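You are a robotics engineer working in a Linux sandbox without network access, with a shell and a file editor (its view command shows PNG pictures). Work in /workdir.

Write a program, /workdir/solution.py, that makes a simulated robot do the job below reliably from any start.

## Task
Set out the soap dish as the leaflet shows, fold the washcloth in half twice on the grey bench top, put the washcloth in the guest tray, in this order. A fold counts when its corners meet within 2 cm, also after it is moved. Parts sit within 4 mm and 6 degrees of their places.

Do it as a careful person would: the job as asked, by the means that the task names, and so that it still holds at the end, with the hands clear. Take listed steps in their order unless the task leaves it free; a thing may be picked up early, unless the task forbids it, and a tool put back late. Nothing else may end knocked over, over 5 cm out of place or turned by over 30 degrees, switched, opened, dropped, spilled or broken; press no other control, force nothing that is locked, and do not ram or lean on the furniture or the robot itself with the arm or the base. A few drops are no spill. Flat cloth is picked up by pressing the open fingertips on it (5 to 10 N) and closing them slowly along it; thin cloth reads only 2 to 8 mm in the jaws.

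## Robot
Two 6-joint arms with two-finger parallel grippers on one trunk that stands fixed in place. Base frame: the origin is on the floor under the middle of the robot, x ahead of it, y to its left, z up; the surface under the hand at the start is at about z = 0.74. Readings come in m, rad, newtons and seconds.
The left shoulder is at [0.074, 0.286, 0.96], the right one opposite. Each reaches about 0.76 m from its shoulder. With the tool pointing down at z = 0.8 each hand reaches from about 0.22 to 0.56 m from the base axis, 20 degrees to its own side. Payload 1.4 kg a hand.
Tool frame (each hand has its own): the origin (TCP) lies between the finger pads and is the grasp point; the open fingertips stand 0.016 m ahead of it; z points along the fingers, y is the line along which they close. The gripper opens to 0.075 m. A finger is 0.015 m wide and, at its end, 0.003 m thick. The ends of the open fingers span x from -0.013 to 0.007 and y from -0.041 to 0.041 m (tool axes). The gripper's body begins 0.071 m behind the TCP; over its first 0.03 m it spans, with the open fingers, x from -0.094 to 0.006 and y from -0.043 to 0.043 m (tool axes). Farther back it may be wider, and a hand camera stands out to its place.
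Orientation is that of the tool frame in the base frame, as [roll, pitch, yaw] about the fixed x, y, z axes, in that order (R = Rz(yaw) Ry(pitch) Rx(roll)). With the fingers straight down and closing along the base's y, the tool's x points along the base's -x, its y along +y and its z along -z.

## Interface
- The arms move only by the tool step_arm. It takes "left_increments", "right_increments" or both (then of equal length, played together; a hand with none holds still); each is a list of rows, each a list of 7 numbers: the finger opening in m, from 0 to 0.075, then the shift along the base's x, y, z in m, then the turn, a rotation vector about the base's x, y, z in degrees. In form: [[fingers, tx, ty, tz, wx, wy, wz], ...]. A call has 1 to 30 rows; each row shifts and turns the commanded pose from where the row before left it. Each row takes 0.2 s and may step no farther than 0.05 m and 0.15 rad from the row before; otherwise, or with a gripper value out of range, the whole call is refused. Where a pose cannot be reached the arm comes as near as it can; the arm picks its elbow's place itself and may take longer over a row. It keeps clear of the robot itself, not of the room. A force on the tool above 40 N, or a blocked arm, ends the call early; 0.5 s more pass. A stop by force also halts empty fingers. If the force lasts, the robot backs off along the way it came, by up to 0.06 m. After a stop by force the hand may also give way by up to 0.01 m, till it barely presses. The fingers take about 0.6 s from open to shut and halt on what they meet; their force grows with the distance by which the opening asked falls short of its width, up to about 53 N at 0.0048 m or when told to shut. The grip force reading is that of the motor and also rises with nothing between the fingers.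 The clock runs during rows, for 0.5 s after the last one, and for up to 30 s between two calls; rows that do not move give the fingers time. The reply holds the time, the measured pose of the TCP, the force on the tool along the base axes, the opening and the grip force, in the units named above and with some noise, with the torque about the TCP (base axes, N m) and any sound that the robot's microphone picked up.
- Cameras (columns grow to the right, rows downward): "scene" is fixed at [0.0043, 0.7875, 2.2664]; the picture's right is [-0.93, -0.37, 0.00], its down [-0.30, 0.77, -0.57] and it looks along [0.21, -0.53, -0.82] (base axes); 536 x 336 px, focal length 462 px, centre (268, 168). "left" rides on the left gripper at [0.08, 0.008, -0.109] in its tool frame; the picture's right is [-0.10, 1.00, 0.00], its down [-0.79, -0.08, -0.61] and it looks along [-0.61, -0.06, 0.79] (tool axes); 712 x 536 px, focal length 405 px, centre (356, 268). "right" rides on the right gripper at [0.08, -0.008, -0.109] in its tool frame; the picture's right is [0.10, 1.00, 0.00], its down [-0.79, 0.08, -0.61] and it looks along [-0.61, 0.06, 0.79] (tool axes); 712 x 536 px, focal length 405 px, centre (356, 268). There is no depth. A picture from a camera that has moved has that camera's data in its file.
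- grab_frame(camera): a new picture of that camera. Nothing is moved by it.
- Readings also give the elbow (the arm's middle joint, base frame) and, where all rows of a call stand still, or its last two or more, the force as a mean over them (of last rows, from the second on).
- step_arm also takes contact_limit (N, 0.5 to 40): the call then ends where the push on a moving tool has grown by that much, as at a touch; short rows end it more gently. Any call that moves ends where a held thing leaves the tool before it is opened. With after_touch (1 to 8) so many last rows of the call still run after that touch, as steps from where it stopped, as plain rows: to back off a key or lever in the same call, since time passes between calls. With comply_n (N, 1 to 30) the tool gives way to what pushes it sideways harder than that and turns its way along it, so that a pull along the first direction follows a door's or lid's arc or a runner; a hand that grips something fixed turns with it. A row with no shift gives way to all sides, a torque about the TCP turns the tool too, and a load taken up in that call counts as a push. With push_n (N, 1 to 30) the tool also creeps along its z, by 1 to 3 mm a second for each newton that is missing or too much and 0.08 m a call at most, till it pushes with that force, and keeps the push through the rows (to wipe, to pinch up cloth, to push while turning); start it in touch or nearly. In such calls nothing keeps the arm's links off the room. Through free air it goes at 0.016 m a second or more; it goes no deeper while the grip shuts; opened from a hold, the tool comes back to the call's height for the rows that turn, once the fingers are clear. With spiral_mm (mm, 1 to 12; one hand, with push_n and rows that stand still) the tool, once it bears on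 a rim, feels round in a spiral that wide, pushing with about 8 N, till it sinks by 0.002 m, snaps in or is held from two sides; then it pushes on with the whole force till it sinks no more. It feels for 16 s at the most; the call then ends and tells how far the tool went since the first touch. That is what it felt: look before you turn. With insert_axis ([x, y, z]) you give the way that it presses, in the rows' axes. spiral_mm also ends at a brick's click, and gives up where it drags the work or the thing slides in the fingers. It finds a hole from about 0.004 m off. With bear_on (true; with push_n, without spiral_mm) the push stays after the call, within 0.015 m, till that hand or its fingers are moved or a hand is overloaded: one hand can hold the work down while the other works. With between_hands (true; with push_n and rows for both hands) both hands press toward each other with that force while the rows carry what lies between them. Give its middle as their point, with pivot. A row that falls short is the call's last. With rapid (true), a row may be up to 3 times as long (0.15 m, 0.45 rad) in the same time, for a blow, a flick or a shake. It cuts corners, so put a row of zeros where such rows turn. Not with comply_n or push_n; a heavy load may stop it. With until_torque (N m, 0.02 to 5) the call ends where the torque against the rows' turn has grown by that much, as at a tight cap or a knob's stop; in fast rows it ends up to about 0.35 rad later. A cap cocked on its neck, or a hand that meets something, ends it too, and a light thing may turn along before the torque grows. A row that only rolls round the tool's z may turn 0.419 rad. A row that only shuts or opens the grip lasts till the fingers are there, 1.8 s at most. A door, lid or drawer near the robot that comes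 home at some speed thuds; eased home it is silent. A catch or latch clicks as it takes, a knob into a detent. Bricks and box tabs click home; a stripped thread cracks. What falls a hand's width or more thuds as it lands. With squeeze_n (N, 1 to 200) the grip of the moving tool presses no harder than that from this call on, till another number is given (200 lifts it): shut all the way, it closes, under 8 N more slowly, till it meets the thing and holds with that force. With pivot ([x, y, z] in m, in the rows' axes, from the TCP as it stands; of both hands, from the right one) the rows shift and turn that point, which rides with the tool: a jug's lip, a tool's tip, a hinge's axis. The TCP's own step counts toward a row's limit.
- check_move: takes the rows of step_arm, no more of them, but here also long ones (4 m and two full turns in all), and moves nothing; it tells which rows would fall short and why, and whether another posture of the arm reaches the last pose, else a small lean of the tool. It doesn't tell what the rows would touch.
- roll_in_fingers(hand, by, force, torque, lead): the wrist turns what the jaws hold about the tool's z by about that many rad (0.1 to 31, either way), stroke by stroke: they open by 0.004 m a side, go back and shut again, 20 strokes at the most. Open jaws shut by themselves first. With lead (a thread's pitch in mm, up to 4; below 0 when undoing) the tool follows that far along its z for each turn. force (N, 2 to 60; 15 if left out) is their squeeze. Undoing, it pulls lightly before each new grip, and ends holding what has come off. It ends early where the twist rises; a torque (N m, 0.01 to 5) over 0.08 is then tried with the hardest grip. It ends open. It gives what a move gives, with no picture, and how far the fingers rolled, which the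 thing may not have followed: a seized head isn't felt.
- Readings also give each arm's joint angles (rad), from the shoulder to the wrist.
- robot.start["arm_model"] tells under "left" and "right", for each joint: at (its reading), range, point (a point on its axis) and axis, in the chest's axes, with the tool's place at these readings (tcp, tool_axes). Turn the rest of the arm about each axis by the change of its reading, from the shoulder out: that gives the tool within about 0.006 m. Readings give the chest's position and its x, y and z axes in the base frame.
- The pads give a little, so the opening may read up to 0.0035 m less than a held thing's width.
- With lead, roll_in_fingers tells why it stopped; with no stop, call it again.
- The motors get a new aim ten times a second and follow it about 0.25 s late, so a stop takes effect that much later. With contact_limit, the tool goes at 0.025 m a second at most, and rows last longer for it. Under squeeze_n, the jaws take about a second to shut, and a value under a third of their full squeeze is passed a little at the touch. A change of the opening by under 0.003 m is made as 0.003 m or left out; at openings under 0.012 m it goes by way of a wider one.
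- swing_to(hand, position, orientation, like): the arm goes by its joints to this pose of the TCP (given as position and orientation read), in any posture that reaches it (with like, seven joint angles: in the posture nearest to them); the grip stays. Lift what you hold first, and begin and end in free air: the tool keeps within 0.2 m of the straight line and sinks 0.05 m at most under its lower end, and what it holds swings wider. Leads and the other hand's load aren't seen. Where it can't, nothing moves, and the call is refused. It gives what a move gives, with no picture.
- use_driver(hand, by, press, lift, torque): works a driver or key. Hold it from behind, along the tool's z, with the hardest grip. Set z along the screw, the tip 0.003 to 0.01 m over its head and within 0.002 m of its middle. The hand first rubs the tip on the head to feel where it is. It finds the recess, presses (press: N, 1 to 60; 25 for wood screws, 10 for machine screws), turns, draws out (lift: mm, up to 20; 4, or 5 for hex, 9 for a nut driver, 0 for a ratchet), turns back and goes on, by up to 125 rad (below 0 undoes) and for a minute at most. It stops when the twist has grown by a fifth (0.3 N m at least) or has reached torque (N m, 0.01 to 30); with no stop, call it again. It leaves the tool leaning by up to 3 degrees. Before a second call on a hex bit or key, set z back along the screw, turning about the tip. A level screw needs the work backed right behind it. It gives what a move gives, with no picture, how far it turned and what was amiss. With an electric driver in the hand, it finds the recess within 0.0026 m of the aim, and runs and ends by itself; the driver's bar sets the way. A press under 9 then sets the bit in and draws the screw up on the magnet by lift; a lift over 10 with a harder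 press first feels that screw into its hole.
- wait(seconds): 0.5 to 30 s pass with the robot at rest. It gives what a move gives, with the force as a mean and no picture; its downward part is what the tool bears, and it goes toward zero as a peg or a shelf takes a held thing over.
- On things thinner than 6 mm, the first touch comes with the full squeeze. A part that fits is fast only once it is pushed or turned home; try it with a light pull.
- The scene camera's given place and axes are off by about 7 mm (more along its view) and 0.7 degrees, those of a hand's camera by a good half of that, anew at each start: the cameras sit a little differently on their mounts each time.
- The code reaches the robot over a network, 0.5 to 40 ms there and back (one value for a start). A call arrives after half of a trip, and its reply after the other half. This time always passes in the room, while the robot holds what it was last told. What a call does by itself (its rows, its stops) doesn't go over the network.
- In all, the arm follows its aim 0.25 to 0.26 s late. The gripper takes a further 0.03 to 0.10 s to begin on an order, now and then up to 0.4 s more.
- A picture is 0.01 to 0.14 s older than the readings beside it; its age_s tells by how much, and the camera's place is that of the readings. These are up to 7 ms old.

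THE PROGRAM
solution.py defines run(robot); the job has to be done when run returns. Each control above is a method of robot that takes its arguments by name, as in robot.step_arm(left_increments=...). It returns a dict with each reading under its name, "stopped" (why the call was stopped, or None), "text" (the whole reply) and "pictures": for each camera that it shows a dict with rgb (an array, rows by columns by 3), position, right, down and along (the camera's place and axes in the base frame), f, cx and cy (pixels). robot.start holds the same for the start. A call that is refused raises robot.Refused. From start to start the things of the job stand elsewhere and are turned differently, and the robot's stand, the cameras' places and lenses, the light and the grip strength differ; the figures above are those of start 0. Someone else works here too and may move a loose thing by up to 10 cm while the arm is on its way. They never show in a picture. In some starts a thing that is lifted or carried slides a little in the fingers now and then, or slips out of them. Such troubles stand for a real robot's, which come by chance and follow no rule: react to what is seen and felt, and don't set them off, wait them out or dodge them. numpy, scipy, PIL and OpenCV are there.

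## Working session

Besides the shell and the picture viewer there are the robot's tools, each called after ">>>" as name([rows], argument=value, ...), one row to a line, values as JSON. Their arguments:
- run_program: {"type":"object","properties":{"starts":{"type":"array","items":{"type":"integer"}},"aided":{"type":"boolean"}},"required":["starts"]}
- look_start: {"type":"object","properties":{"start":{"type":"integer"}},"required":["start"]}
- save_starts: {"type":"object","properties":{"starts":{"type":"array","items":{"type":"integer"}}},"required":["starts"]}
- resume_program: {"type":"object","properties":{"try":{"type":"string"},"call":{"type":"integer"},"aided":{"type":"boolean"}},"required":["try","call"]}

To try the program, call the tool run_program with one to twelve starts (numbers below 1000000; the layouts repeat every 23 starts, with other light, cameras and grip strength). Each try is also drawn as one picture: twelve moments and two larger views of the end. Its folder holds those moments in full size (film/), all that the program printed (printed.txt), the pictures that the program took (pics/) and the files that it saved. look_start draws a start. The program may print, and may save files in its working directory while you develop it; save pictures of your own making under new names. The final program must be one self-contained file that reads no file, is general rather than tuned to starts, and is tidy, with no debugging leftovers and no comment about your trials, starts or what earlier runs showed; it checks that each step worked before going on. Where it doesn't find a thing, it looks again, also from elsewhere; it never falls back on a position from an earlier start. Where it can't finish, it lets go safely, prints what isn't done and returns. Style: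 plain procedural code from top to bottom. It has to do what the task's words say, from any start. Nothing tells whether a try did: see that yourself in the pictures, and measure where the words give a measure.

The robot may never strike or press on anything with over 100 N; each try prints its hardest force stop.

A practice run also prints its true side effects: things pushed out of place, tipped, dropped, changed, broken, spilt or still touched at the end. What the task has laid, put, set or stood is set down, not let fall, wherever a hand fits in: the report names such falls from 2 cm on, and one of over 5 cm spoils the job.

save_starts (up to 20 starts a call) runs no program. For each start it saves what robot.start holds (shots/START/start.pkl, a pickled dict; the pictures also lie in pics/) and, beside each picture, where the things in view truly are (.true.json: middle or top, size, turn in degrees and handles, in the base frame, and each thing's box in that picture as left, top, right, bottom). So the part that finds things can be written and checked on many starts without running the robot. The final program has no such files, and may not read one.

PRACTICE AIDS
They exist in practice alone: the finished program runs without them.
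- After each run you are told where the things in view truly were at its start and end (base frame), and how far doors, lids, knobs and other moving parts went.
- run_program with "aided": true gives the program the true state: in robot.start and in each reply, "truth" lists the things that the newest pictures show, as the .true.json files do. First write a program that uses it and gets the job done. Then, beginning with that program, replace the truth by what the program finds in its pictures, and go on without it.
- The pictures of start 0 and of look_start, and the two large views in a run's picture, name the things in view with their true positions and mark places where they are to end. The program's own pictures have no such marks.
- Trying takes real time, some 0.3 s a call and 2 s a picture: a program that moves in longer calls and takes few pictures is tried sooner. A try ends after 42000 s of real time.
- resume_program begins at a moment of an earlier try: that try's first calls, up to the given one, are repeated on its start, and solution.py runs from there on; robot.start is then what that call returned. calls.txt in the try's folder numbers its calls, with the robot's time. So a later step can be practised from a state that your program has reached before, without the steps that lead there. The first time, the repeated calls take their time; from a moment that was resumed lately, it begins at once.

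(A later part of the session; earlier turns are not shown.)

```bash
cd /workdir && cat dev/hooks.py dev/x7.py dev/e7.py dev/fake.py dev/lib.py dev/pl.sh dev/build.py dev/hv.py dev/pick.py
```

```text
# ---------------- dev hooks (never in the final file)
import pickle, os, time, json, traceback
np.set_printoptions(precision=4, suppress=True, linewidth=220)
_LOG = open('dbg.txt', 'w')
_FLOG = open('force.txt', 'w')
_T0 = time.process_time()
def dbg(*a):
    n = ROBOT['link'].n if ROBOT else 0
    print(f'[{n}]', *[(f'{x:.4f}' if isinstance(x, (float, np.floating)) else x) for x in a], file=_LOG, flush=True)
def ps(p): return f'({p[0][0]:.4f} {p[0][1]:.4f} {p[0][2]:.4f} | {yaw_of(p[1])/DEG:.1f})'
class Proxy:
    def __init__(s, robot, n=0):
        s.r = robot; s.start = robot.start; s.Refused = robot.Refused; s.n = n; s.truth = {}; s.note(robot.start)
    def note(s, r):
        for t in r.get('truth') or []:
            s.truth[t['name'] + ('' if 'centre' in t else ' top')] = t
    def __getattr__(s, name):
        f = getattr(s.r, name)
        def g(**k):
            r = f(**k); s.n += 1; s.note(r)
            if name != 'grab_frame' and 'left_contact_force' in r:
                print(s.n, round(r['time_s'], 1), *[(h[0], np.round(r[h + '_contact_force']).tolist(), np.round(np.array(r[h + '_joint angles'])[JOINTS], 2).tolist(), r[h + '_grip_width']) for h in HANDS if h + '_increments' in k], file=_FLOG, flush=True)
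            if r.get('stopped') or 'out of reach' in r.get('text', ''):
                dbg('STOP', r.get('stopped'), [l[:300] for l in r['text'].split('\n') if not l.startswith(('left_', 'right_', 'chest', 'time_s', 'stopped'))])
            for line in r.get('text', '').split('\n'):
                if 'heard' in line.lower() or 'sound' in line.lower() or 'thud' in line.lower(): dbg('SOUND', line[:200])
            return r
        return g
_NAMES = {'tray': 'guest tray', 'dish': 'soap dish', 'rest': 'slatted soap rest', 'soap': 'soap bar'}
def true_pose(n):
    t = ROBOT['link'].truth.get(_NAMES[n])
    return t and flat_pose(*t['centre'][:2], t['foot_top_z'][0], t['yaw'] * DEG)
def true_cloth():
    t = ROBOT['link'].truth.get('washcloth')
    return t and np.array(t['own_corners'])
_VIEWS = []
_look = look
def look(camera):
    v = _look(camera); L = ROBOT['link']
    _VIEWS.append({'n': L.n, 'camera': camera, 'q': v.get('q'), 'width': v.get('width'), 'f': v['f'], 'centre': v['centre'], 'pose': v['pose'],
                   'truth': dict(L.truth), 'error': {h: ARM[h]['error'] for h in HANDS}, 'mount': {h: ARM[h]['camera'] for h in HANDS},
                   'qs': {h: ARM[h]['q'] for h in HANDS}, 'widths': {h: ARM[h]['width'] for h in HANDS},
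                   'things': dict(THINGS), 'bench': dict(BENCH)})
    v['n'] = L.n
    pickle.dump((ARM, _VIEWS), open('views.pkl', 'wb'))
    return v
def checkpoint(name):
    L = ROBOT['link']
    set_grip('left', ARM['left']['grip'], 1)
    pickle.dump((ARM, THINGS, MARKS, SIGHTS, BENCH, L.n, L.truth), open(f'state_{name}.pkl', 'wb'))
    dbg('CHECKPOINT', name, 'call', L.n, 'cpu', time.process_time() - _T0)
def restore(robot, path):
    a, t, m, s, b, n, truth = pickle.load(open(path, 'rb'))
    ARM.update(a); THINGS.update(t); MARKS.update(m); SIGHTS.extend(s); BENCH.update(b)
    ROBOT['link'] = Proxy(robot, n); ROBOT['link'].truth = truth | ROBOT['link'].truth
    for h in HANDS: ARM[h]['range'][2, 0] = 0.55; ARM[h].setdefault('bias', np.zeros(6))
    take_reading(robot.start)
def resume_state(robot, pattern):
    import glob
    best = None
    for path in glob.glob('/workdir/runs/' + pattern):
        a = pickle.load(open(path, 'rb'))[0]; ARM.update(a)
        d = sum(np.linalg.norm(chain(h, a[h]['q'])[0][0] - np.array(robot.start[h + '_position'])) for h in HANDS)
        if best is None or d < best[0]: best = d, path
    restore(robot, best[1]); dbg('restored', best)
    return int(best[1].split('_start')[1].split('/')[0])
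def start_number(): return int(os.getcwd().split('_start')[-1])
def cloth_log(tag, cam='scene'):
    t = ROBOT['link'].truth.get('washcloth')
    if not t: return ''
    look(cam); t = ROBOT['link'].truth.get('washcloth')
    c = np.array(t['own_corners']); c[:, 2] -= BENCH_Z
    d = lambda i, j: int(round(np.linalg.norm(c[i] - c[j]) * 1000))
    dbg('CLOTH', tag, (c * 1000).round().astype(int).tolist(), 'd03', d(0, 3), 'd12', d(1, 2), 'd01', d(0, 1), 'd23', d(2, 3), 'd02', d(0, 2), 'd13', d(1, 3), 'open', t['lies_open'], 'top', round(t['top_z'] - BENCH_Z, 3),
        'w', [ARM[h]['width'] for h in HANDS], 't', ROBOT['reply']['time_s'])
    return ''
def bx(b): return b and f"{ps(b['pose'])} size {(b['size']*1000).round()} stray {b['stray']*1000:.0f} gaps {(b['gaps']*1000).round()} corners {(b['corners'][:, :2]*1000).round().astype(int).tolist()}"
_run = globals().get('run')
def run(robot):
    _run(Proxy(robot))
# cloth variants
def arc(a, b, shares, rise=0.42, end=0.012):
    return [{h: (np.r_[(a[h][0] + (b[h] - a[h][0]) * (1 - np.cos(t)) / 2)[:2], BENCH_Z + end + rise * np.linalg.norm(b[h] - a[h][0]) * np.sin(t)], a[h][1]) for h in a} for t in np.pi * np.array(shares)]
def flip_first(box):
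    poses, ends = {}, {}
    for hand, side, near, far in (('left', 1, 3, 2), ('right', -1, 0, 1)):
        def grip(b):
            ax = b['pose'][1]
            return pinch_pose(hand, b['corners'][near] + ax @ [0.010, -side * 0.018, 0], yaw_of(ax) - side * np.pi / 2, 12 * DEG)
        pose = grip(box); o = hover_over(hand, pose, 0.03)
        c = o and [c for c in sharp_corners(o) if np.linalg.norm(c['place'] - box['corners'][near]) < 0.015]
        dbg('flip corner', c and (c[0]['place'] - box['corners'][near]) * 1000)
        poses[hand] = (pose[0] + (c[0]['place'] - box['corners'][near] if c else 0), pose[1])
        ends[hand] = box['corners'][far] + box['pose'][1] @ [0.0, -side * 0.018, 0]
    if not pinch(poses): release(HANDS); return False
    glide(arc(poses, ends, np.linspace(0.1, 0.5, 5))); cloth_log('top')
    glide(arc(poses, ends, np.linspace(0.6, 1, 5), end=0.011), 0.014); cloth_log('over')
    dbg('over', [(hand_pose(h)[0] - ends[h]) * 1000 for h in HANDS])
    release(HANDS); return True
def flip_second(box, opening=0.04):
    hand = 'left'; park('right')
    def grip(b): return pinch_pose(hand, b['corners'][:2].mean(0) + (opening / 2 - 0.006) * b['pose'][1][:, 1], yaw_of(b['pose'][1]), 8 * DEG)
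    pose = grip(box); o = hover_over(hand, pose, opening)
    if not pinch({hand: pose}, 0.006): release([hand]); return False
    ends = {hand: box['corners'][2:].mean(0)}
    glide(arc({hand: pose}, ends, np.linspace(0.1, 0.5, 5), end=0.017)); cloth_log('top'); look(hand)
    glide(arc({hand: pose}, ends, np.linspace(0.6, 1, 5), end=0.017), 0.014); cloth_log('over'); look(hand)
    release([hand]); return True
def take_open(box):
    ax = box['pose'][1]
    pose = pinch_pose('right', box['corners'][2:].mean(0) - 0.016 * ax[:, 1], yaw_of(ax), 14 * DEG); park('left')
    if not pose: return False
    hover_over('right', pose, 0.04)
    if not pinch({'right': pose}, 0.010): release(['right']); return False
    glide([{'right': (pose[0] - 0.03 * ax[:, 1] + 0.09 * UP, pose[1])}, {'right': (pose[0] - 0.05 * ax[:, 1] + 0.17 * UP, pose[1])}])
    return holds_cloth(['right'])
def seen_box(tag, middle, distance=0.42):
    o = look_at_cloth(middle, distance); b = o and box_of(o)
    dbg('BOX', tag, bx(b)); cloth_log(tag)
    return o, b
def true_gap(pairs):
    c = true_cloth(); return max(np.linalg.norm(c[i] - c[j]) for i, j in pairs)
ALL = [(i, j) for i in range(4) for j in range(i)]
def cloth_experiment(f1, f2, c1, c2):
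    print('variant', f1, f2, c1, c2, end=': ')
    outline = find_cloth(); cloth_log('heap'); tried = []
    for attempt in range(3):
        choice = choose_corners(outline, tried)
        if not choice: return print('no corners')
        tried.append((choice[0]['left']['place'], choice[0]['right']['place']))
        spread(*choice)
        outline, box = seen_box('flat', work_place(SIDE / 2))
        op = ROBOT['link'].truth['washcloth']['lies_open']; print('open', op, end=' ')
        if op > 0.94: break
    else: return print()
    checkpoint('flat')
    for _ in range(2):
        if (fold_first if f1 == 'A' else flip_first)(box): break
        outline, box = seen_box('flat again', box['pose'][0])
    outline, box = seen_box('half', work_place(SIDE / 2), 0.36)
    g = min(true_gap([(0, 3), (1, 2)]), true_gap([(0, 1), (2, 3)])); print('half', round(g * 1000), end=' ')
    checkpoint('half')
    if g > 0.05: return print()
    for _ in range(2):
        if {'T': lambda b: fold_second(b), 'W': lambda b: fold_second(b, 0.065), 'E': flip_second}[f2](box): break
        outline, box = seen_box('half again', box['pose'][0], 0.36)
    outline, box = seen_box('quarter', box['pose'][0], 0.3)
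    print('quarter', round(true_gap(ALL) * 1000), end=' ')
    checkpoint('quarter')
    takes = {'S': take_folded, 'I': lambda b: take_folded(b, 0.04, 0.024), 'O': take_open}
    if true_gap(ALL) > 0.07: return print()
    if takes[c1](box):
        look('right')
        end = work_place(SIDE / 4) + [-0.02, -0.06, 0.015]
        if c1 == 'O': drape({'right': (end + 0.11 * Y, tool_axes(0, 14 * DEG))}, Y, 0.125, 0.135)
        else: drape({'right': (end, tool_axes(0, 14 * DEG))}, -Y, 0.125, 0.135)
    outline, box = seen_box('moved', box['pose'][0], 0.3)
    print('moved', round(true_gap(ALL) * 1000), end=' ')
    if takes[c2](box): lay_in_tray()
    well = compose(THINGS['tray'], flat_pose(0, WELL_Y, 0, 0))
    ARM['right']['grip'] = 0.0; v = go_look('right', well[0], 0.3, lean=-20 * DEG, above=12 * DEG)
    o = v and cloth_outline([v], well[0], BENCH_Z + 0.012, 0.14); dbg('BOX tray', ps(well), bx(o and box_of(o, yaw_of(well[1]))))
    park('right'); cloth_log('tray'); print('tray', round(true_gap(ALL) * 1000))
VARIANTS = {0:'ATSS', 1:'AWSS', 2:'AEIS', 4:'ATIS', 6:'BWOS', 8:'AESS', 13:'ATOS', 14:'BESS', 15:'AWIS', 17:'AEOS', 20:'BTSS', 22:'ATSI'}
def parts_report():
    t=true_pose('tray')
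    for n in PARTS:
        p=ROBOT['link'].truth.get(_NAMES[n])
        if p and t:
            o=compose(inverse(seat_of(n,t)),true_pose(n)); print(n,(o[0]*1000).round(0),round(wrap(yaw_of(o[1]),np.pi)/DEG),p['tilt'],end='; ')
    print()
def run(robot):
    set_up(Proxy(robot))
    assert survey()
    checkpoint('survey')
    for name in PARTS:
        try: print(name,set_out(name),end=' ')
        except Exception:
            dbg(traceback.format_exc()); print(name, 'EXC', end=' ')
            for h in HANDS: let_go(h)
        checkpoint(name)
    park('right'); look('scene')
    parts_report()
    checkpoint('parts')
    cloth_experiment(*VARIANTS[start_number() % 23])
# offline stand-in: exact kinematics, cloth drawn as a polygon that follows a script. usage: fake.py run variant
import sys, os, pickle, glob
os.makedirs('/tmp/fake_start0', exist_ok=True); os.chdir('/tmp/fake_start0')
exec(compile(open('/workdir/solution.py').read(), '/workdir/solution.py', 'exec'))
class Fake:
    class Refused(Exception): pass
    def __init__(s, run):
        s.a, t, m, si, b, n, s.truth0 = pickle.load(open(f'/workdir/runs/{run}/state_parts.pkl', 'rb'))
        ARM.update(s.a); s.cmd = {h: chain(h, s.a[h]['q'])[0] for h in HANDS}; s.w = {h: 0.05 for h in HANDS}
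        s.pics = pickle.load(open(f'/workdir/shots/{int(run.split("start")[1]) % 23}/start.pkl', 'rb'))['pictures']
        s.t = 0; c = np.array(s.truth0['washcloth']['own_corners']); s.poly = np.array([c[2], c[1], c[1] + [0.02, 0.1, 0], c[3]]); s.start = s.reply(); s.low = 9
    def reply(s):
        r = {'stopped': None, 'text': '', 'time_s': s.t}
        for h in HANDS:
            r.update({h + '_position': s.cmd[h][0].tolist(), h + '_orientation': Rotation.from_matrix(s.cmd[h][1]).as_euler('xyz').tolist(), h + '_grip_width': s.w[h], h + '_contact_force': [0, 0, 0], h + '_joint angles': [0] * 7})
        r['truth'] = [dict(s.truth0['washcloth'], lies_open=1.0, own_corners=np.tile(s.poly[0], (4, 1)).tolist())]
        return r
    def step_arm(s, **k):
        for h in HANDS:
            rows = k.get(h + '_increments', [])
            assert len(rows) <= 30 and (h + '_increments' not in k or rows)
            for row in rows:
                assert 0 <= row[0] <= 0.075 and np.linalg.norm(row[1:4]) <= 0.05 and np.linalg.norm(row[4:]) * DEG <= 0.15, row
                s.cmd[h] = s.cmd[h][0] + row[1:4], turn(np.array(row[4:]) * DEG) @ s.cmd[h][1]; s.w[h] = max(row[0], 0.004)
        if 'left_increments' in k and 'right_increments' in k: assert len(k['left_increments']) == len(k['right_increments'])
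        s.t += 0.5 + 0.2 * max(len(k.get(h + '_increments', [])) for h in HANDS)
        return s.reply()
    def grab_frame(s, camera):
        p = dict(s.pics[camera]); im = np.full(p['rgb'].shape, 130, np.uint8)
        pose = compose(hand_pose(camera), ARM[camera]['camera']) if camera in HANDS else camera_pose(p)
        P = np.concatenate([np.linspace(a, b, 20) for a, b in zip(s.poly, np.roll(s.poly, 1, 0))]); P[:, 2] = 0.742
        u = project({'pose': pose, 'f': p['f'], 'centre': np.array([p['cx'], p['cy']]) - 0.5}, P)
        cv2.fillPoly(im, [np.clip(u, -5000, 5000).round().astype(np.int32)], (60, 130, 90)); p['rgb'] = im
        return s.reply() | {'pictures': {camera: p}}
F = Fake(sys.argv[1]); restore(F, f'/workdir/runs/{sys.argv[1]}/state_parts.pkl')
# no friction in the stand-in
FRICTION[:] = 0; STIFFNESS[:] = 1e5
for h in HANDS: ARM[h]['lead'][:] = 0
_drape = drape
def rect(c, sx, sy): return np.array([c + [a * sx / 2, b * sy / 2, 0] for a, b in ((-1, -1), (1, -1), (1, 1), (-1, 1))])
def drape(ends, way, length, run_up):
    r = _drape(ends, way, length, run_up); c = np.mean([p[0] for p in ends.values()], 0) - way * length / 2
    F.poly = rect(c, SIDE, SIDE) if length > 0.2 else rect(c, SIDE / 2, SIDE) if len(ends) == 2 else rect(c, SIDE / 2, SIDE / 2)
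    return r
if 'flip_first' in globals():
    _f1, _f2 = flip_first, flip_second
    def flip_first(b): r = _f1(b); F.poly = rect(b['pose'][0] + 0.068 * X, SIDE / 2, SIDE); return r
    def flip_second(b): r = _f2(b); F.poly = rect(b['pose'][0] + 0.068 * Y, SIDE / 2, SIDE / 2); return r
_glide = glide
def glide(stops, *a, **k):
    r = _glide(stops, *a, **k)
    for h, p in stops[-1].items():
        e = np.linalg.norm(hand_pose(h)[0] - p[0]); t = np.linalg.norm(turn_of(hand_pose(h)[1] @ p[1].T)) / DEG
        if e > 0.003 or t > 8: dbg('  GLIDE', h, ps(p), 'short', round(e * 1000), 'tip', round(t))
    return r
exec(sys.argv[2]); print('time', F.t, 'calls', ROBOT['link'].n)
import glob,pickle,sys,json,os
for _f in sorted(glob.glob('/workdir/src/*.py')): exec(compile(open(_f).read(),_f,'exec'))
np.set_printoptions(precision=4,suppress=True,linewidth=200)
from mont import mont
class Fake:
    def __init__(s,st): s.start=st
def shot(s): return pickle.load(open(f'/workdir/shots/{s}/start.pkl','rb'))
NAMES={'tray':'guest tray','dish':'soap dish','rest':'slatted soap rest','soap':'soap bar'}
def truth_poses(things):
    o={}
    for n,m in NAMES.items():
        for t in things:
            if t['name']==m and 'centre' in t: o[n]=flat_pose(*t['centre'][:2],t['foot_top_z'][0],t['yaw']*DEG)
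    return o
def layout(s):
    T=json.load(open(f'/workdir/shots/{s%23}/pics/000_scene.true.json'))['things'];return truth_poses(T),T
def overlay(view,items,im=None,zoom=1):
    im=cv2.resize(view['rgb'][...,::-1],None,fx=zoom,fy=zoom,interpolation=cv2.INTER_CUBIC) if im is None else im
    for name,pose,col in items:
        P,_,_=visible_edges(view,name,pose,{})
        for u in (project(view,P)+0.5)*zoom-0.5: cv2.circle(im,(int(round(u[0])),int(round(u[1]))),0 if zoom<2 else 1,col,-1)
    return im
def dbg(*a): print(*[(f'{x:.4f}' if isinstance(x,(float,np.floating)) else x) for x in a])
def checkpoint(n): pass
def ps(p): return f'({p[0][0]:.4f} {p[0][1]:.4f} {p[0][2]:.4f} | {yaw_of(p[1])/DEG:.1f})'
def load_run(run,fresh=True):
    d=f'/workdir/runs/{run}'
    arm,vs=pickle.load(open(d+'/views.pkl','rb'))
    ARM.clear();ARM.update(arm);THINGS.clear();MARKS.clear();SIGHTS.clear()
    files=[f for f in sorted(glob.glob(d+'/pics/*.png'),key=lambda f:int(os.path.basename(f).split('_')[0])) if not os.path.basename(f).startswith('000')]
    out=[]
    for v,f in zip(vs,files):
        assert f.endswith(v['camera']+'.png'),(f,v['camera'])
        rgb=cv2.imread(f)[...,::-1].copy()
        w=dict(v,rgb=rgb,file=f,log=np.log(cv2.GaussianBlur(rgb.astype(np.float32),(0,0),0.8)+6))
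        w['true']=truth_poses(list(v['truth'].values()))
        if v['camera'] in HANDS:
            h=v['camera']; ARM[h]['error']=v['error'][h]; ARM[h]['camera']=v['mount'][h]; refresh(w)
        else: w['blind']=np.zeros(rgb.shape[:2],bool)
        out.append(w)
    return out
def use(v):
    for h in HANDS: ARM[h]['error']=v['error'][h]; ARM[h]['camera']=v['mount'][h]; ARM[h]['q']=v['qs'][h]; ARM[h]['width']=v['widths'][h]
    BENCH.update(v.get('bench',{}))
#!/bin/bash
# pl.sh run from to [width]: compact parts log
awk -v a=$2 -v b=$3 '{n=substr($1,2)+0; if (n>=a && n<=b) print}' /workdir/runs/$1/dbg.txt | grep -vE "candidate|edge " | sed -E 's/np.float64//g; s/array//g; s/; the commanded.*//; s/approached as far as the arm can//; s/([0-9]\.[0-9])[0-9]*( |\])/\1\2/g; s/ +/ /g; s/\[ /[/g' | cut -c1-${4:-130}
import sys,glob,re
# usage: build.py            -> final solution.py ;  build.py hook.py -> dev solution.py
src=''.join(open(f).read() for f in sorted(glob.glob('/workdir/src/*.py')))
if len(sys.argv)>1:
    src+='\n\n'+open('/workdir/dev/hooks.py').read()+''.join('\n'+open(f).read() for f in sys.argv[1:] if f!='-')
else:
    src=''.join(l for l in src.splitlines(True) if not re.match(r'\s*(dbg|checkpoint)\(',l))
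compile(src,'solution.py','exec')
open('/workdir/solution.py','w').write(src)
from lib import *
# hv.py run cols scale first last : montage of the hand pictures of a run between two calls
run,cols,scale,a,b=sys.argv[1],int(sys.argv[2]),float(sys.argv[3]),int(sys.argv[4]),int(sys.argv[5])
d=f'/workdir/runs/{run}'; vs=pickle.load(open(d+'/views.pkl','rb'))[1]
files=[f for f in sorted(glob.glob(d+'/pics/*.png'),key=lambda f:int(os.path.basename(f).split('_')[0])) if not os.path.basename(f).startswith('000')]
sel=[(v,f) for v,f in zip(vs,files) if v['camera']!='scene' and a<=v['n']<=b]
mont([np.clip(cv2.imread(f)[:430]*1.3,0,255).astype(np.uint8) for v,f in sel],cols,scale,[f"{v['n']} {v['camera']}" for v,f in sel],'/workdir/view/m.png')
from lib import *
# usage: pick.py cols scale run:n run:n ...   (n = call number, nearest at or before)
ims=[];lab=[]
for a in sys.argv[3:]:
    run,n=a.split(':'); d=f'/workdir/runs/{run}'
    vs=pickle.load(open(d+'/views.pkl','rb'))[1]
    files=[f for f in sorted(glob.glob(d+'/pics/*.png'),key=lambda f:int(os.path.basename(f).split('_')[0])) if not os.path.basename(f).startswith('000')]
    for m in n.split(','):
        i=max(i for i,v in enumerate(vs) if v['n']<=int(m))
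        ims.append(np.clip(cv2.imread(files[i])*1.2,0,255).astype(np.uint8));lab.append(f"{run} {vs[i]['n']} {vs[i]['camera']}")
mont(ims,int(sys.argv[1]),float(sys.argv[2]),lab,'/workdir/view/m.png')
```

```bash
cd /workdir && cat dev/t17.py dev/t19.py dev/t21.py dev/t22.py; ls /tmp/*.pkl; ls runs
```

```text
from lib import *
import lib,time
lib.dbg=lambda *a:None
def tray_fit(v,tray,others):
    spread=np.r_[0.006,0.006,0.004,DEG,DEG,1.4*DEG]
    fits=[fit(v,'tray',compose(tray,flat_pose(x,y,0,0)),spread,0.007,others) for x,y in ((0,0),(0,.012),(0,-.012),(.008,0),(-.008,0))]
    return max([f for f in fits if f],key=lambda f:f['share'],default=None)
for run,n,v,arm in pickle.load(open('/tmp/restcases.pkl','rb')):
    ARM.update(arm); THINGS.update(v['things']); T=v['true']
    o=compose(inverse(seat_of('rest',T['tray'])),T['rest']); od=compose(inverse(seat_of('dish',T['tray'])),T['dish'])
    tray=THINGS['tray']; others=around('rest',tray)|{'rest':seat_of('rest',tray)}
    f=tray_fit(v,tray,without(others,'tray')); tray=f['pose']
    others=around('rest',tray)|{'rest':seat_of('rest',tray)}
    fd=fit(v,'dish',seat_of('dish',tray),np.r_[0.004,0.004,0.003,DEG,DEG,2*DEG],0.005,without(others,'dish'))
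    s=f"{run[4:]} {n} true {(o[0]*1000).round()} {v['truth']['slatted soap rest']['tilt']} d{(od[0]*1000).round()} | tray {f['share']:.2f} dish {fd['share']:.2f} {(compose(inverse(seat_of('dish',tray)),fd['pose'])[0]*1000).round()} |"
    goal=compose(fd['pose'],flat_pose(0,0,0.004,0)); oth={'tray':tray,'dish':fd['pose']}
    res=[]
    for sh,tl in (((0,0,0),(0,0)),((.004,0,.007),(0,-10)),((-.004,0,.007),(0,10)),((0,.004,.007),(18,0)),((0,-.004,.007),(-18,0))):
        g=fit(v,'rest',compose(goal,(np.array(sh,float),turn(np.r_[tl,0]*DEG))),np.r_[0.003,0.003,0.002,2*DEG,2*DEG,3*DEG],0.005,oth)
        res.append(g)
    b=max(res,key=lambda g:g['share']); e=compose(inverse(goal),res[0]['pose'])
    print(s,np.round([g['share'] for g in res],2),(e[0]*1000).round(),(turn_of(e[1])/DEG).round())
from lib import *
import lib,collections
def tray_fit(v,tray,others):
    spread=np.r_[0.006,0.006,0.004,DEG,DEG,1.4*DEG]
    fits=[fit(v,'tray',compose(tray,flat_pose(x,y,0,0)),spread,0.007,others) for x,y in ((0,0),(0,.012),(0,-.012),(.008,0),(-.008,0))]
    return max([f for f in fits if f],key=lambda f:f['share'],default=None),[round(f['share'],2) for f in fits if f]
R=collections.defaultdict(list)
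for name,run,n,v,arm in pickle.load(open('/tmp/cases.pkl','rb')):
    ARM.update(arm); THINGS.update(v['things']); T=v['true']
    if name!='dish': continue
    od=compose(inverse(seat_of('dish',T['tray'])),T['dish'])
    tray=THINGS['tray']; f,sh=tray_fit(v,tray,{'dish':seat_of('dish',tray)}); tray=f['pose']
    print(run,n,(od[0]*1000).round(1),v['truth']['soap dish']['tilt'],sh)
    if abs(od[0][2])>0.0005 or v['truth']['soap dish']['tilt']: continue
    g=fit(v,'dish',seat_of('dish',tray),np.r_[0.004,0.004,1e-5,1e-4,1e-4,2*DEG],0.004,{'tray':tray})
    P,N,W=visible_edges(v,'dish',g['pose'],{'tray':tray}); e=edge_profiles(v,'dish',g['pose'],{'tray':tray},3)
    off=edge_offsets(*e[:2],3); L=(P-g['pose'][0])@g['pose'][1]; Nl=N@g['pose'][1]; sc=np.linalg.norm(e[2][:,:3],axis=1)
    for p,nn,o,s in zip(L,Nl,off,sc):
        if np.isnan(o): continue
        ax=int(abs(nn[1])>abs(nn[0])); R[('xy'[ax],'out' if nn[ax]*p[ax]>0 else 'in','top' if p[2]>0.014 else 'low')].append((o,o/s*1000))
    Pt,Nt,_=visible_edges(v,'tray',tray,{'dish':g['pose']}); e=edge_profiles(v,'tray',tray,{'dish':g['pose']},3); off=edge_offsets(*e[:2],3); L=(Pt-tray[0])@tray[1]; sc=np.linalg.norm(e[2][:,:3],axis=1)
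    for p,nn,o,s in zip(L,Nt@tray[1],off,sc):
        ax=int(abs(nn[1])>abs(nn[0]))
        if not np.isnan(o): R[('T'+'xy'[ax],round(abs(p[ax]) if ax==0 else p[ax],3),round(p[2],3))].append((o,o/s*1000))
for k in sorted(R,key=str):
    if len(R[k])>15: print(k,len(R[k]),np.median(R[k],0).round(2),np.percentile(np.array(R[k])[:,0],[20,80]).round(1))
from lib import *
import lib,collections
lib.dbg=lambda *a:None
C=pickle.load(open('/tmp/cases.pkl','rb'))+[('rest',)+c for c in pickle.load(open('/tmp/restcases.pkl','rb'))]
def tray_fit(v,tray,others):
    spread=np.r_[0.006,0.006,0.004,DEG,DEG,1.4*DEG]
    fits=[fit(v,'tray',compose(tray,flat_pose(x,y,0,0)),spread,0.007,others) for x,y in ((0,0),(0,.012),(0,-.012))]
    return max([f for f in fits if f],key=lambda f:f['share'],default=None)
def trial(tag):
  R=collections.defaultdict(list)
  for name,run,n,v,arm in C:
    ARM.update(arm); THINGS.update(v['things']); T=v['true']
    o=compose(inverse(seat_of(name,T['tray'])),true:=T[name])[0]; od=compose(inverse(seat_of('dish',T['tray'])),T['dish'])[0]
    if abs(o[2])>0.0006 or any(v['truth'][NAMES[k]]['tilt'] for k in PARTS[:PARTS.index(name)+1]) or abs(od[2])>0.0006: continue
    tray=THINGS['tray']; oth=lambda t:around(name,t)|{name:seat_of(name,t)}
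    f=tray_fit(v,tray,without(oth(tray),'tray')); tray=f['pose']; R['tray'].append([f['share']])
    for k,tr in {('dish',tuple(od)),(name,tuple(o))}:
        g=fit(v,k,compose(seat_of(k,tray),(np.array(tr),np.eye(3))),np.r_[0.003,0.003,0.004,.5*DEG,.5*DEG,2*DEG],0.002,without(oth(tray),k))
        if not g: continue
        e=(compose(inverse(seat_of(k,tray)),g['pose'])[0]-tr)*1000; R[k+' in '+name].append([g['share'],*e])
  print(tag,*[f"{k} {np.median(r,0).round(2)[[0,-1]]} sd {np.std(r,0).round(1)[1:]}" for k,r in sorted(R.items())],sep='\n   ')
if __name__=='__main__':
  for b in (0,0.85,1.5):
    lib.BLOOM=b; trial(b)
from t21 import *
def prep():
  S=[]
  for name,run,n,v,arm in C:
    ARM.update(arm); THINGS.update(v['things']); T=v['true']
    o=compose(inverse(seat_of(name,T['tray'])),T[name])[0]; od=compose(inverse(seat_of('dish',T['tray'])),T['dish'])[0]
    if abs(o[2])>0.0006 or any(v['truth'][NAMES[k]]['tilt'] for k in PARTS[:PARTS.index(name)+1]) or abs(od[2])>0.0006: continue
    tray=THINGS['tray']; oth=lambda t:around(name,t)|{name:seat_of(name,t)}
    f=tray_fit(v,tray,without(oth(tray),'tray')); tray=f['pose']
    for k,tr in {('dish',tuple(od)),(name,tuple(o))}:
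        p=compose(seat_of(k,tray),(np.array(tr),np.eye(3)))
        g=fit(v,k,p,np.r_[0.003,0.003,1e-5,1e-4,1e-4,2*DEG],0.002,without(oth(tray),k))
        if g: S.append((k,v,g['pose'],without(oth(tray),k)))
  return S
def score(S,k,free=False):
    t=[]
    for kk,v,p,o in S:
        if kk!=k: continue
        e=edge_profiles(v,k,p,o,3); off=edge_offsets(*e[:2],e[3],3); ok=~np.isnan(off); sl=e[2][ok][:,[0,1,5]+([2] if free else [])]; r=off[ok]; x=np.zeros(sl.shape[1])
        for _ in range(6):
            w=1/(1+((r-sl@x)/0.8)**2)**2; x=np.linalg.solve(sl.T@(sl*w[:,None])+np.eye(len(x))*1e2,sl.T@(w*r))
        t.append(x[3]*1000 if free else (1/(1+((r-sl@x)/0.6)**2)).sum()/len(off))
    return (np.median(t).round(2),np.std(t).round(2)) if free else np.mean(t)
for b in (0,0.4):
  lib.BLOOM=b; S=prep()
  for k,fn,par in (('dish',dish_shape,dict(n=0.0475,w=0.029,h=0.018,wall=0.003,radius=0.0015,corner=0.005)),('soap',soap_shape,dict(n=0.037,w=0.021,h=0.026,radius=0.0065)),('rest',rest_shape,dict(n=0.042,w=0.0235,h=0.022,runner=0.007,step=0.014,slat=0.009,pitch=0.0188,radius=0.0012))):
    SHAPES[k]=fn(**par); best=score(S,k); print(b,k,round(best,3),score(S,k,True),end=' -> ')
    for st in (0.0008,0.0004,0.0002,0.0002):
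        for key in par:
            for sg in (1,-1):
                q=par|{key:par[key]+sg*st*(0.25 if key=='pitch' else 1)}
                if q['radius']<0: continue
                SHAPES[k]=fn(**q); s=score(S,k)
                if s>best+0.002: best,par=s,q
    SHAPES[k]=fn(**par); print(round(best,3),score(S,k,True),{a:round(x*1000,2) for a,x in par.items()})
    SHAPES[k]=fn()
/tmp/cases.pkl
/tmp/restcases.pkl
002_start1
004_start0
005_start5
005_start9
006_start5
007_start5
008_start10
009_start0
009_start14
009_start6
010_start0
010_start15
010_start17
010_start4
011_start0
011_start1
011_start13
011_start14
011_start15
011_start17
011_start2
011_start20
011_start22
011_start4
011_start6
011_start8
012_start0
013_start14
014_start0
015_start0
016_start0
016_start1
016_start13
016_start14
016_start15
016_start17
016_start2
016_start20
016_start22
016_start4
016_start6
016_start8
```

```bash
cd /workdir && for s in 0 1 2 4 6 8 13 14 15 17 20 22; do echo "== $s"; awk '/CHECKPOINT flat/{p=1} p' runs/016_start$s/dbg.txt | grep -E "CLOTH|BOX|fold . at|closed|pressed|over|carry at|box near" | sed -E 's/np.float64//g; s/array//g; s/([0-9]\.[0-9]{3})[0-9]+/\1/g; s/ +/ /g' | cut -c1-210 | head -24; done
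```

```text
== 0
== 1
== 2
[1108] box near ([[2.0, -0.0], [-14.0, 3.0], [6.0, -4.0], [-8.0, -3.0]], ([0.272, 0.268]), 0.006)
[1112] box near ([[-4.0, -1.0], [-6.0, -4.0], [15.0, 9.0], [3.0, 15.0]], ([0.277, 0.288]), 0.003)
[1112] fold 1 at ['(0.464 0.169 0.740 | 89.5)', '(0.462 -0.067 0.740 | -92.0)']
[1117] over [([-1.034, 0.326 , 11.308]), ([-0.190, -0.619, 13.028])]
[1120] pressed [([-0.158 , -0.368, 5.015]), ([-0.653, -0.353, 2.669])]
[1121] closed [(([ 0.713, -0.473, 5.077]), 0.006), (([-1.653, -0.886 , 2.506]), 0.004)]
[1125] CLOTH hanging [[528, 198, 32], [537, -77, 16], [523, -89, 14], [519, 186, 5]] d03 31 d12 19 d01 276 d23 275 d02 288 d13 264 open 0.120 top 0.153 w [0.002, 0.004] t 1868.600
[1127] CLOTH draped [[491, 194, 7], [509, -82, 9], [508, -96, 3], [516, 184, 3]] d03 27 d12 15 d01 277 d23 280 d02 291 d13 266 open 0.500 top 0.019 w [0.002, 0.004] t 1873.200
[1137] BOX half (0.468 0.050 0.740 | -0.8) size [139. 278.] stray 8 gaps [4. 9. 9. 3.] corners [[394, -87], [540, -91], [535, 189], [404, 189]]
[1138] CLOTH half [[499, 193, 7], [516, -79, 9], [515, -92, 3], [523, 182, 3]] d03 27 d12 14 d01 273 d23 274 d02 285 d13 261 open 0.510 top 0.021 w [0.0, 0.0] t 1897.200
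[1144] over [([-0.654, -0.419, 15.979])]
[1147] pressed [([-1.343, 0.163, 7.803])]
[1148] closed [(([-1.092, 8.462, 7.576]), 0.008)]
[1151] CLOTH top [[502, 183, 8], [503, 35, 126], [500, 28, 116], [525, 173, 3]] d03 26 d12 13 d01 189 d23 186 d02 189 d13 186 open 0.280 top 0.140 w [0.007, 0.0] t 1922.200
[1154] CLOTH over [[503, 180, 5], [507, 183, 37], [496, 160, 28], [525, 171, 3]] d03 24 d12 27 d01 32 d23 40 d02 31 d13 40 open 0.240 top 0.057 w [0.007, 0.0] t 1926.000
[1172] BOX quarter (0.471 0.142 0.740 | 4.7) size [148. 157.] stray 10 gaps [ 2. 17. 1. 6.] corners [[405, 69], [567, 61], [523, 219], [389, 219]]
[1173] CLOTH quarter [[505, 173, 6], [507, 226, 4], [507, 219, 10], [527, 163, 3]] d03 24 d12 9 d01 53 d23 60 d02 46 d13 66 open 0.310 top 0.033 w [0.0, 0.0] t 1965.000
[1177] box near ([[56.0, -12.0], [22.0, -11.0], [18.0, -0.0], [1395.0, -250.0]], ([0.571, 0.639]), 0.080)
[1185] BOX moved (0.471 0.141 0.740 | 4.2) size [148. 156.] stray 10 gaps [ 2. 18. 3. 8.] corners [[406, 69], [568, 62], [523, 215], [390, 222]]
[1186] CLOTH moved [[505, 173, 6], [507, 226, 4], [507, 219, 10], [527, 163, 3]] d03 24 d12 9 d01 53 d23 60 d02 46 d13 66 open 0.310 top 0.033 w [0.0, 0.0] t 1993.000
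[1189] box near ([[1.0, -9.0], [20.0, -10.0], [18.0, 2.0], [782.0, -200.0]], ([0.243, 0.364]), 0.064)
[1192] BOX tray (0.453 -0.265 0.740 | -119.3) None
[1194] CLOTH tray [[505, 173, 6], [507, 226, 4], [507, 219, 10], [527, 163, 3]] d03 24 d12 9 d01 53 d23 60 d02 46 d13 66 open 0.310 top 0.033 w [0.0, 0.0] t 2008.000
== 4
== 6
== 8
== 13
== 14
[363] over [([ 1.373, -0.232 , 11.232]), ([ 1.558, -0.130, 12.422 ])]
[365] pressed [([-3.965, 1.469, 2.232]), ([ 0.674, -0.103, 6.233])]
[366] closed [(([3.182, 0.023, 2.338]), 0.004), (([4.768, 0.520, 5.965]), 0.006)]
[369] CLOTH top [[563, 160, 3], [558, -117, 3], [452, -96, 97], [438, 151, 132]] d03 180 d12 143 d01 277 d23 250 d02 294 d13 321 open 0.500 top 0.132 w [0.002, 0.006] t 618.500
[371] CLOTH over [[564, 160, 3], [561, -116, 1], [564, -101, 5], [567, 145, 26]] d03 28 d12 16 d01 276 d23 247 d02 261 d13 262 open 0.420 top 0.031 w [0.002, 0.004] t 622.300
[371] over [([ -0.732, -12.983, 16.994]), ([-0.609, 12.096, 20.212])]
[397] BOX half (0.531 0.017 0.740 | -4.8) size [130. 273.] stray 17 gaps [ 1. 7. 7. 18.] corners [[465, -115], [605, -123], [585, 133], [470, 176]]
[398] CLOTH half [[565, 157, 3], [557, -122, 3], [560, -123, 27], [560, 145, 26]] d03 26 d12 24 d01 279 d23 268 d02 281 d13 268 open 0.450 top 0.031 w [0.0, 0.0] t 689.500
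== 15
[530] box near ([[1.0, -8.0], [0.0, -10.0], [1.0, -2.0], [-3.0, -1.0]], ([0.274, 0.284]), 0.006)
[533] box near ([[-4.0, 0.0], [1.0, -1.0], [8.0, -1.0], [6.0, 11.0]], ([0.276, 0.282]), 0.004)
[533] fold 1 at ['(0.407 0.136 0.740 | 88.7)', '(0.404 -0.103 0.740 | -92.7)']
[538] over [([-0.009, 0.561, 11.976]), ([ 0.394, -0.136, 11.918])]
[540] pressed [([-2.706, 2.375 , 3.400]), ([ 0.989, -1.558, 4.554])]
[542] pressed [([-1.968 , 2.165, 2.851]), ([ 1.327, -1.078, 4.722])]
[544] pressed [([-1.861, 2.374, 3.053]), ([ 1.228, -0.906, 4.812])]
[545] closed [(([-0.907, 2.477, 3.008]), 0.005), (([ 1.010, -1.004, 4.527]), 0.005)]
[549] CLOTH hanging [[504, 164, 29], [517, -113, 17], [510, -123, 13], [499, 154, 16]] d03 17 d12 13 d01 278 d23 277 d02 288 d13 268 open 0.150 top 0.150 w [0.005, 0.002] t 783.200
[551] CLOTH draped [[446, 168, 8], [470, -110, 7], [461, -119, 3], [449, 158, 3]] d03 12 d12 13 d01 279 d23 277 d02 287 d13 269 open 0.500 top 0.020 w [0.005, 0.002] t 787.600
[561] BOX half (0.401 0.023 0.740 | 3.1) size [140. 285.] stray 8 gaps [ 1. 10. 6. 2.] corners [[340, -120], [480, -117], [463, 171], [323, 161]]
[562] CLOTH half [[451, 165, 8], [470, -110, 7], [460, -120, 3], [453, 156, 3]] d03 10 d12 15 d01 276 d23 276 d02 285 d13 267 open 0.520 top 0.019 w [0.0, 0.0] t 812.400
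[567] box near ([[-2.0, -0.0], [3.0, 0.0], [8.0, -14.0], [23.0, 18.0]], ([0.134, 0.285]), 0.015)
[567] fold 2 at (0.409 0.029 0.740 | 178.3)
[572] over [([ 1.285, -0.385, 15.858])]
[575] pressed [([-1.887, 1.735 , 5.629])]
[576] closed [(([-2.42 , -0.280, 5.126]), 0.008)]
[580] CLOTH hanging [[441, 125, 34], [454, 100, 38], [447, 112, 20], [430, 125, 27]] d03 13 d12 23 d01 28 d23 23 d02 20 d13 36 open 0.100 top 0.168 w [0.008, 0.0] t 842.900
[582] CLOTH draped [[443, 72, 10], [459, 18, 3], [449, 71, 3], [432, 71, 8]] d03 11 d12 54 d01 57 d23 18 d02 9 d13 60 open 0.240 top 0.050 w [0.008, 0.0] t 847.100
[591] BOX quarter (0.385 0.009 0.740 | 1.6) size [146. 142.] stray 8 gaps [2. 8. 5. 8.] corners [[323, -52], [462, -69], [456, 84], [303, 77]]
[592] CLOTH quarter [[443, 76, 10], [459, 18, 3], [448, 75, 3], [432, 75, 9]] d03 11 d12 58 d01 61 d23 17 d02 9 d13 63 open 0.270 top 0.032 w [0.0, 0.0] t 865.200
[596] box near ([[5.0, -3.0], [34.0, -8.0], [-0.0, 7.0], [10.0, 31.0]], ([0.157 , 0.167]), 0.011)
[596] carry at (0.411 -0.042 0.740 | -178.8)
[598] over [([-0.910, -0.598, 19.223])]
== 17
== 20
== 22
```

```bash
cd /workdir && for s in 0 1 2 4 6 8 13 14 15 17 20 22; do echo "== $s"; grep -E "CLOTH (flat|heap)|BOX flat" runs/016_start$s/dbg.txt | sed -E 's/np.float64//g; s/array//g; s/([0-9]\.[0-9]{3})[0-9]+/\1/g; s/ +/ /g' | cut -c1-190 | tail -3; done; awk '/CHECKPOINT flat/{p=1} p' runs/016_start15/dbg.txt | grep -E "CLOTH|BOX|STOP" | tail -9 | cut -c1-200; python3 dev/hv.py 016_start15 4 0.5 526 600
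```

```text
== 0
[390] CLOTH heap [[441, 12, 3], [488, -87, 3], [267, 5, 6], [412, 153, 4]] d03 144 d12 239 d01 110 d23 207 d02 174 d13 252 open 0.430 top 0.054 w [0.0, 0.0] t 577.100
== 1
[430] CLOTH flat [[474, -24, 3], [607, -113, 3], [378, -96, 3], [524, -170, 50]] d03 161 d12 230 d01 160 d23 170 d02 120 d13 111 open 0.320 top 0.058 w [0.0, 0.0] t 714.100
[466] BOX flat (0.483 -0.078 0.740 | -38.2) size [142. 154.] stray 59 gaps [ 4. 27. 4. 16.] corners [[359, -69], [513, -210], [564, -35], [497, 0]]
[467] CLOTH flat [[472, -16, 3], [588, -127, 3], [348, -85, 15], [507, -173, 51]] d03 168 d12 244 d01 161 d23 185 d02 142 d13 105 open 0.350 top 0.051 w [0.0, 0.0] t 795.300
== 2
[1064] CLOTH flat [[492, 16, 3], [538, -94, 3], [317, 5, 6], [466, 162, 4]] d03 148 d12 242 d01 119 d23 216 d02 175 d13 266 open 0.440 top 0.048 w [0.0, 0.0] t 1743.000
[1103] BOX flat (0.463 0.054 0.740 | -0.1) size [273. 274.] stray 5 gaps [4. 7. 1. 0.] corners [[323, -80], [606, -86], [596, 192], [331, 190]]
[1104] CLOTH flat [[583, 193, 3], [582, -85, 3], [307, -80, 9], [311, 189, 6]] d03 272 d12 275 d01 278 d23 269 d02 388 d13 385 open 0.990 top 0.009 w [0.0, 0.0] t 1834.300
== 4
[1210] CLOTH heap [[406, 42, 3], [469, -50, 3], [249, 60, 7], [407, 176, 4]] d03 134 d12 246 d01 112 d23 196 d02 158 d13 234 open 0.440 top 0.051 w [0.008, 0.0] t 1878.300
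== 6
[520] CLOTH flat [[594, 163, 3], [574, -107, 3], [311, -55, 3], [316, 178, 7]] d03 278 d12 268 d01 271 d23 233 d02 357 d13 384 open 0.910 top 0.027 w [0.0, 0.0] t 936.100
[554] BOX flat (0.454 0.048 0.740 | -0.7) size [270. 251.] stray 18 gaps [6. 6. 2. 7.] corners [[332, -57], [591, -97], [586, 171], [308, 175]]
[555] CLOTH flat [[575, 176, 3], [575, -101, 3], [307, -45, 3], [306, 181, 6]] d03 269 d12 274 d01 277 d23 226 d02 347 d13 390 open 0.890 top 0.025 w [0.0, 0.0] t 997.000
== 8
[546] CLOTH flat [[393, 14, 3], [438, -87, 3], [217, 5, 6], [357, 177, 4]] d03 167 d12 239 d01 111 d23 222 d02 176 d13 276 open 0.460 top 0.055 w [0.0, 0.0] t 781.500
[600] BOX flat (0.312 0.078 0.740 | -48.3) size [ 97. 187.] stray 22 gaps [ 9. 11. 1. 10.] corners [[222, 39], [279, -23], [399, 101], [347, 198]]
[601] CLOTH flat [[394, 15, 3], [437, -86, 4], [217, 5, 6], [350, 183, 3]] d03 174 d12 238 d01 110 d23 222 d02 177 d13 283 open 0.460 top 0.056 w [0.0, 0.0] t 885.000
== 13
[833] CLOTH flat [[413, -41, 3], [473, -129, 3], [258, -48, 3], [391, 121, 5]] d03 163 d12 230 d01 107 d23 215 d02 155 d13 263 open 0.410 top 0.056 w [0.0, 0.0] t 1029.700
[882] BOX flat (0.457 -0.045 0.740 | -11.1) size [670. 238.] stray 17 gaps [ 10. 3. 644. 276.] corners [[261, -99], [494, -168], [1052, 304], [23, -217]]
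[883] CLOTH flat [[418, -96, 3], [526, -173, 3], [264, -102, 18], [474, -109, 3]] d03 57 d12 272 d01 133 d23 211 d02 155 d13 82 open 0.390 top 0.030 w [0.0, 0.0] t 1138.800
== 14
[297] CLOTH heap [[461, -1, 3], [522, -101, 3], [325, 9, 3], [470, 132, 4]] d03 133 d12 226 d01 117 d23 190 d02 136 d13 239 open 0.390 top 0.051 w [0.0, 0.0] t 467.800
[350] BOX flat (0.433 0.026 0.740 | 1.0) size [266. 272.] stray 13 gaps [ 6. 13. 3. 12.] corners [[324, -91], [567, -126], [565, 167], [278, 158]]
[351] CLOTH flat [[572, 160, 3], [564, -118, 3], [342, -92, 3], [296, 159, 5]] d03 276 d12 224 d01 278 d23 255 d02 341 d13 385 open 0.960 top 0.023 w [0.0, 0.0] t 585.400
== 15
[470] CLOTH flat [[441, -38, 3], [488, -137, 3], [267, -45, 6], [416, 112, 6]] d03 152 d12 239 d01 110 d23 216 d02 174 d13 259 open 0.440 top 0.054 w [0.0, 0.0] t 630.300
[525] BOX flat (0.404 0.017 0.740 | -1.2) size [273. 277.] stray 5 gaps [1. 6. 2. 2.] corners [[264, -114], [542, -129], [540, 155], [272, 157]]
[526] CLOTH flat [[536, 150, 3], [533, -129, 3], [256, -116, 6], [263, 153, 7]] d03 273 d12 277 d01 279 d23 269 d02 386 d13 390 open 0.980 top 0.008 w [0.0, 0.0] t 742.800
== 17
[494] CLOTH heap [[452, -81, 3], [533, -180, 3], [336, -69, 3], [469, 77, 4]] d03 159 d12 226 d01 128 d23 197 d02 117 d13 265 open 0.410 top 0.047 w [0.0, 0.0] t 664.000
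[574] BOX flat (0.434 -0.089 0.740 | 6.2) size [325. 127.] stray 15 gaps [ 26. 2. 217. 47.] corners [[289, -126], [572, -178], [609, 90], [269, -142]]
[575] CLOTH flat [[596, -55, 3], [579, -177, 3], [316, -134, 5], [510, -40, 4]] d03 87 d12 266 d01 123 d23 216 d02 291 d13 153 open 0.430 top 0.041 w [0.0, 0.0] t 800.900
== 20
[446] CLOTH flat [[371, -18, 3], [431, -116, 3], [254, -25, 6], [368, 128, 7]] d03 146 d12 199 d01 115 d23 191 d02 117 d13 252 open 0.400 top 0.049 w [0.0, 0.0] t 659.400
[488] BOX flat (0.413 -0.012 0.740 | -22.2) size [221. 113.] stray 24 gaps [14. 17. 17. 23.] corners [[310, -12], [493, -123], [523, -17], [330, 102]]
[489] CLOTH flat [[411, 33, 3], [518, -113, 3], [291, 29, 11], [523, 165, 3]] d03 173 d12 268 d01 181 d23 269 d02 120 d13 278 open 0.490 top 0.049 w [0.0, 0.0] t 754.400
== 22
[670] CLOTH flat [[442, 112, 3], [488, 13, 3], [263, 104, 7], [411, 262, 4]] d03 153 d12 243 d01 109 d23 217 d02 179 d13 261 open 0.440 top 0.054 w [0.0, 0.0] t 1032.900
[711] BOX flat (0.394 0.128 0.740 | -29.6) size [231. 150.] stray 10 gaps [ 4. 14. 1. 94.] corners [[251, 118], [484, 0], [487, 116], [356, 282]]
[712] CLOTH flat [[442, 112, 3], [488, 13, 3], [263, 104, 7], [411, 262, 4]] d03 153 d12 243 d01 109 d23 217 d02 179 d13 261 open 0.440 top 0.054 w [0.0, 0.0] t 1103.400
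[592] CLOTH quarter [[443, 76, 10], [459, 18, 3], [448, 75, 3], [432, 75, 9]] d03 11 d12 58 d01 61 d23 17 d02 9 d13 63 open 0.2700 top 0.0320 w [0.0, 0.0] t 865.2000
[607] CLOTH hanging [[447, 99, 52], [444, 80, 19], [448, 98, 18], [436, 105, 36]] d03 20 d12 18 d01 38 d23 23 d02 34 d13 31 open 0.1100 top 0.1650 w [0.0, 0.0077] t 885.2000
[609] CLOTH draped [[444, 65, 13], [442, 72, 3], [442, 84, 6], [431, 73, 15]] d03 15 d12 12 d01 12 d23 18 d02 20 d13 16 open 0.2400 top 0.0400 w [0.0, 0.0073] t 889.2000
[619] BOX moved (0.3762 0.0272 0.7400 | -4.7) size [144. 138.] stray 8 gaps [9. 5. 9. 1.] corners [[289, -33], [445, -49], [452, 99], [320, 92]]
[620] CLOTH moved [[442, 74, 13], [440, 81, 3], [439, 93, 5], [429, 82, 15]] d03 15 d12 12 d01 12 d23 18 d02 21 d13 16 open 0.2600 top 0.0340 w [0.0, 0.0] t 913.7000
[639] CLOTH hanging [[580, -231, 48], [568, -243, 8], [565, -237, 8], [549, -226, 24]] d03 40 d12 7 d01 43 d23 25 d02 43 d13 30 open 0.1000 top 0.1550 w [0.0, 0.0073] t 941.3000
[641] CLOTH draped [[591, -266, 12], [570, -250, 8], [564, -242, 12], [564, -258, 20]] d03 29 d12 11 d01 27 d23 18 d02 36 d13 16 open 0.2500 top 0.0450 w [0.0, 0.0073] t 945.3000
[646] BOX tray (0.5535 -0.3252 0.7400 | 106.3) (0.5521 -0.3322 0.7400 | 116.0) size [147. 156.] stray 10 gaps [41.  1.  6.  9.] corners [[681, -363], [567, -244], [463, -294], [496, -429]]
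[648] CLOTH tray [[590, -260, 13], [568, -246, 8], [562, -238, 12], [562, -254, 20]] d03 29 d12 11 d01 27 d23 18 d02 36 d13 16 open 0.2700 top 0.0460 w [0.0, 0.0] t 957.1000
```

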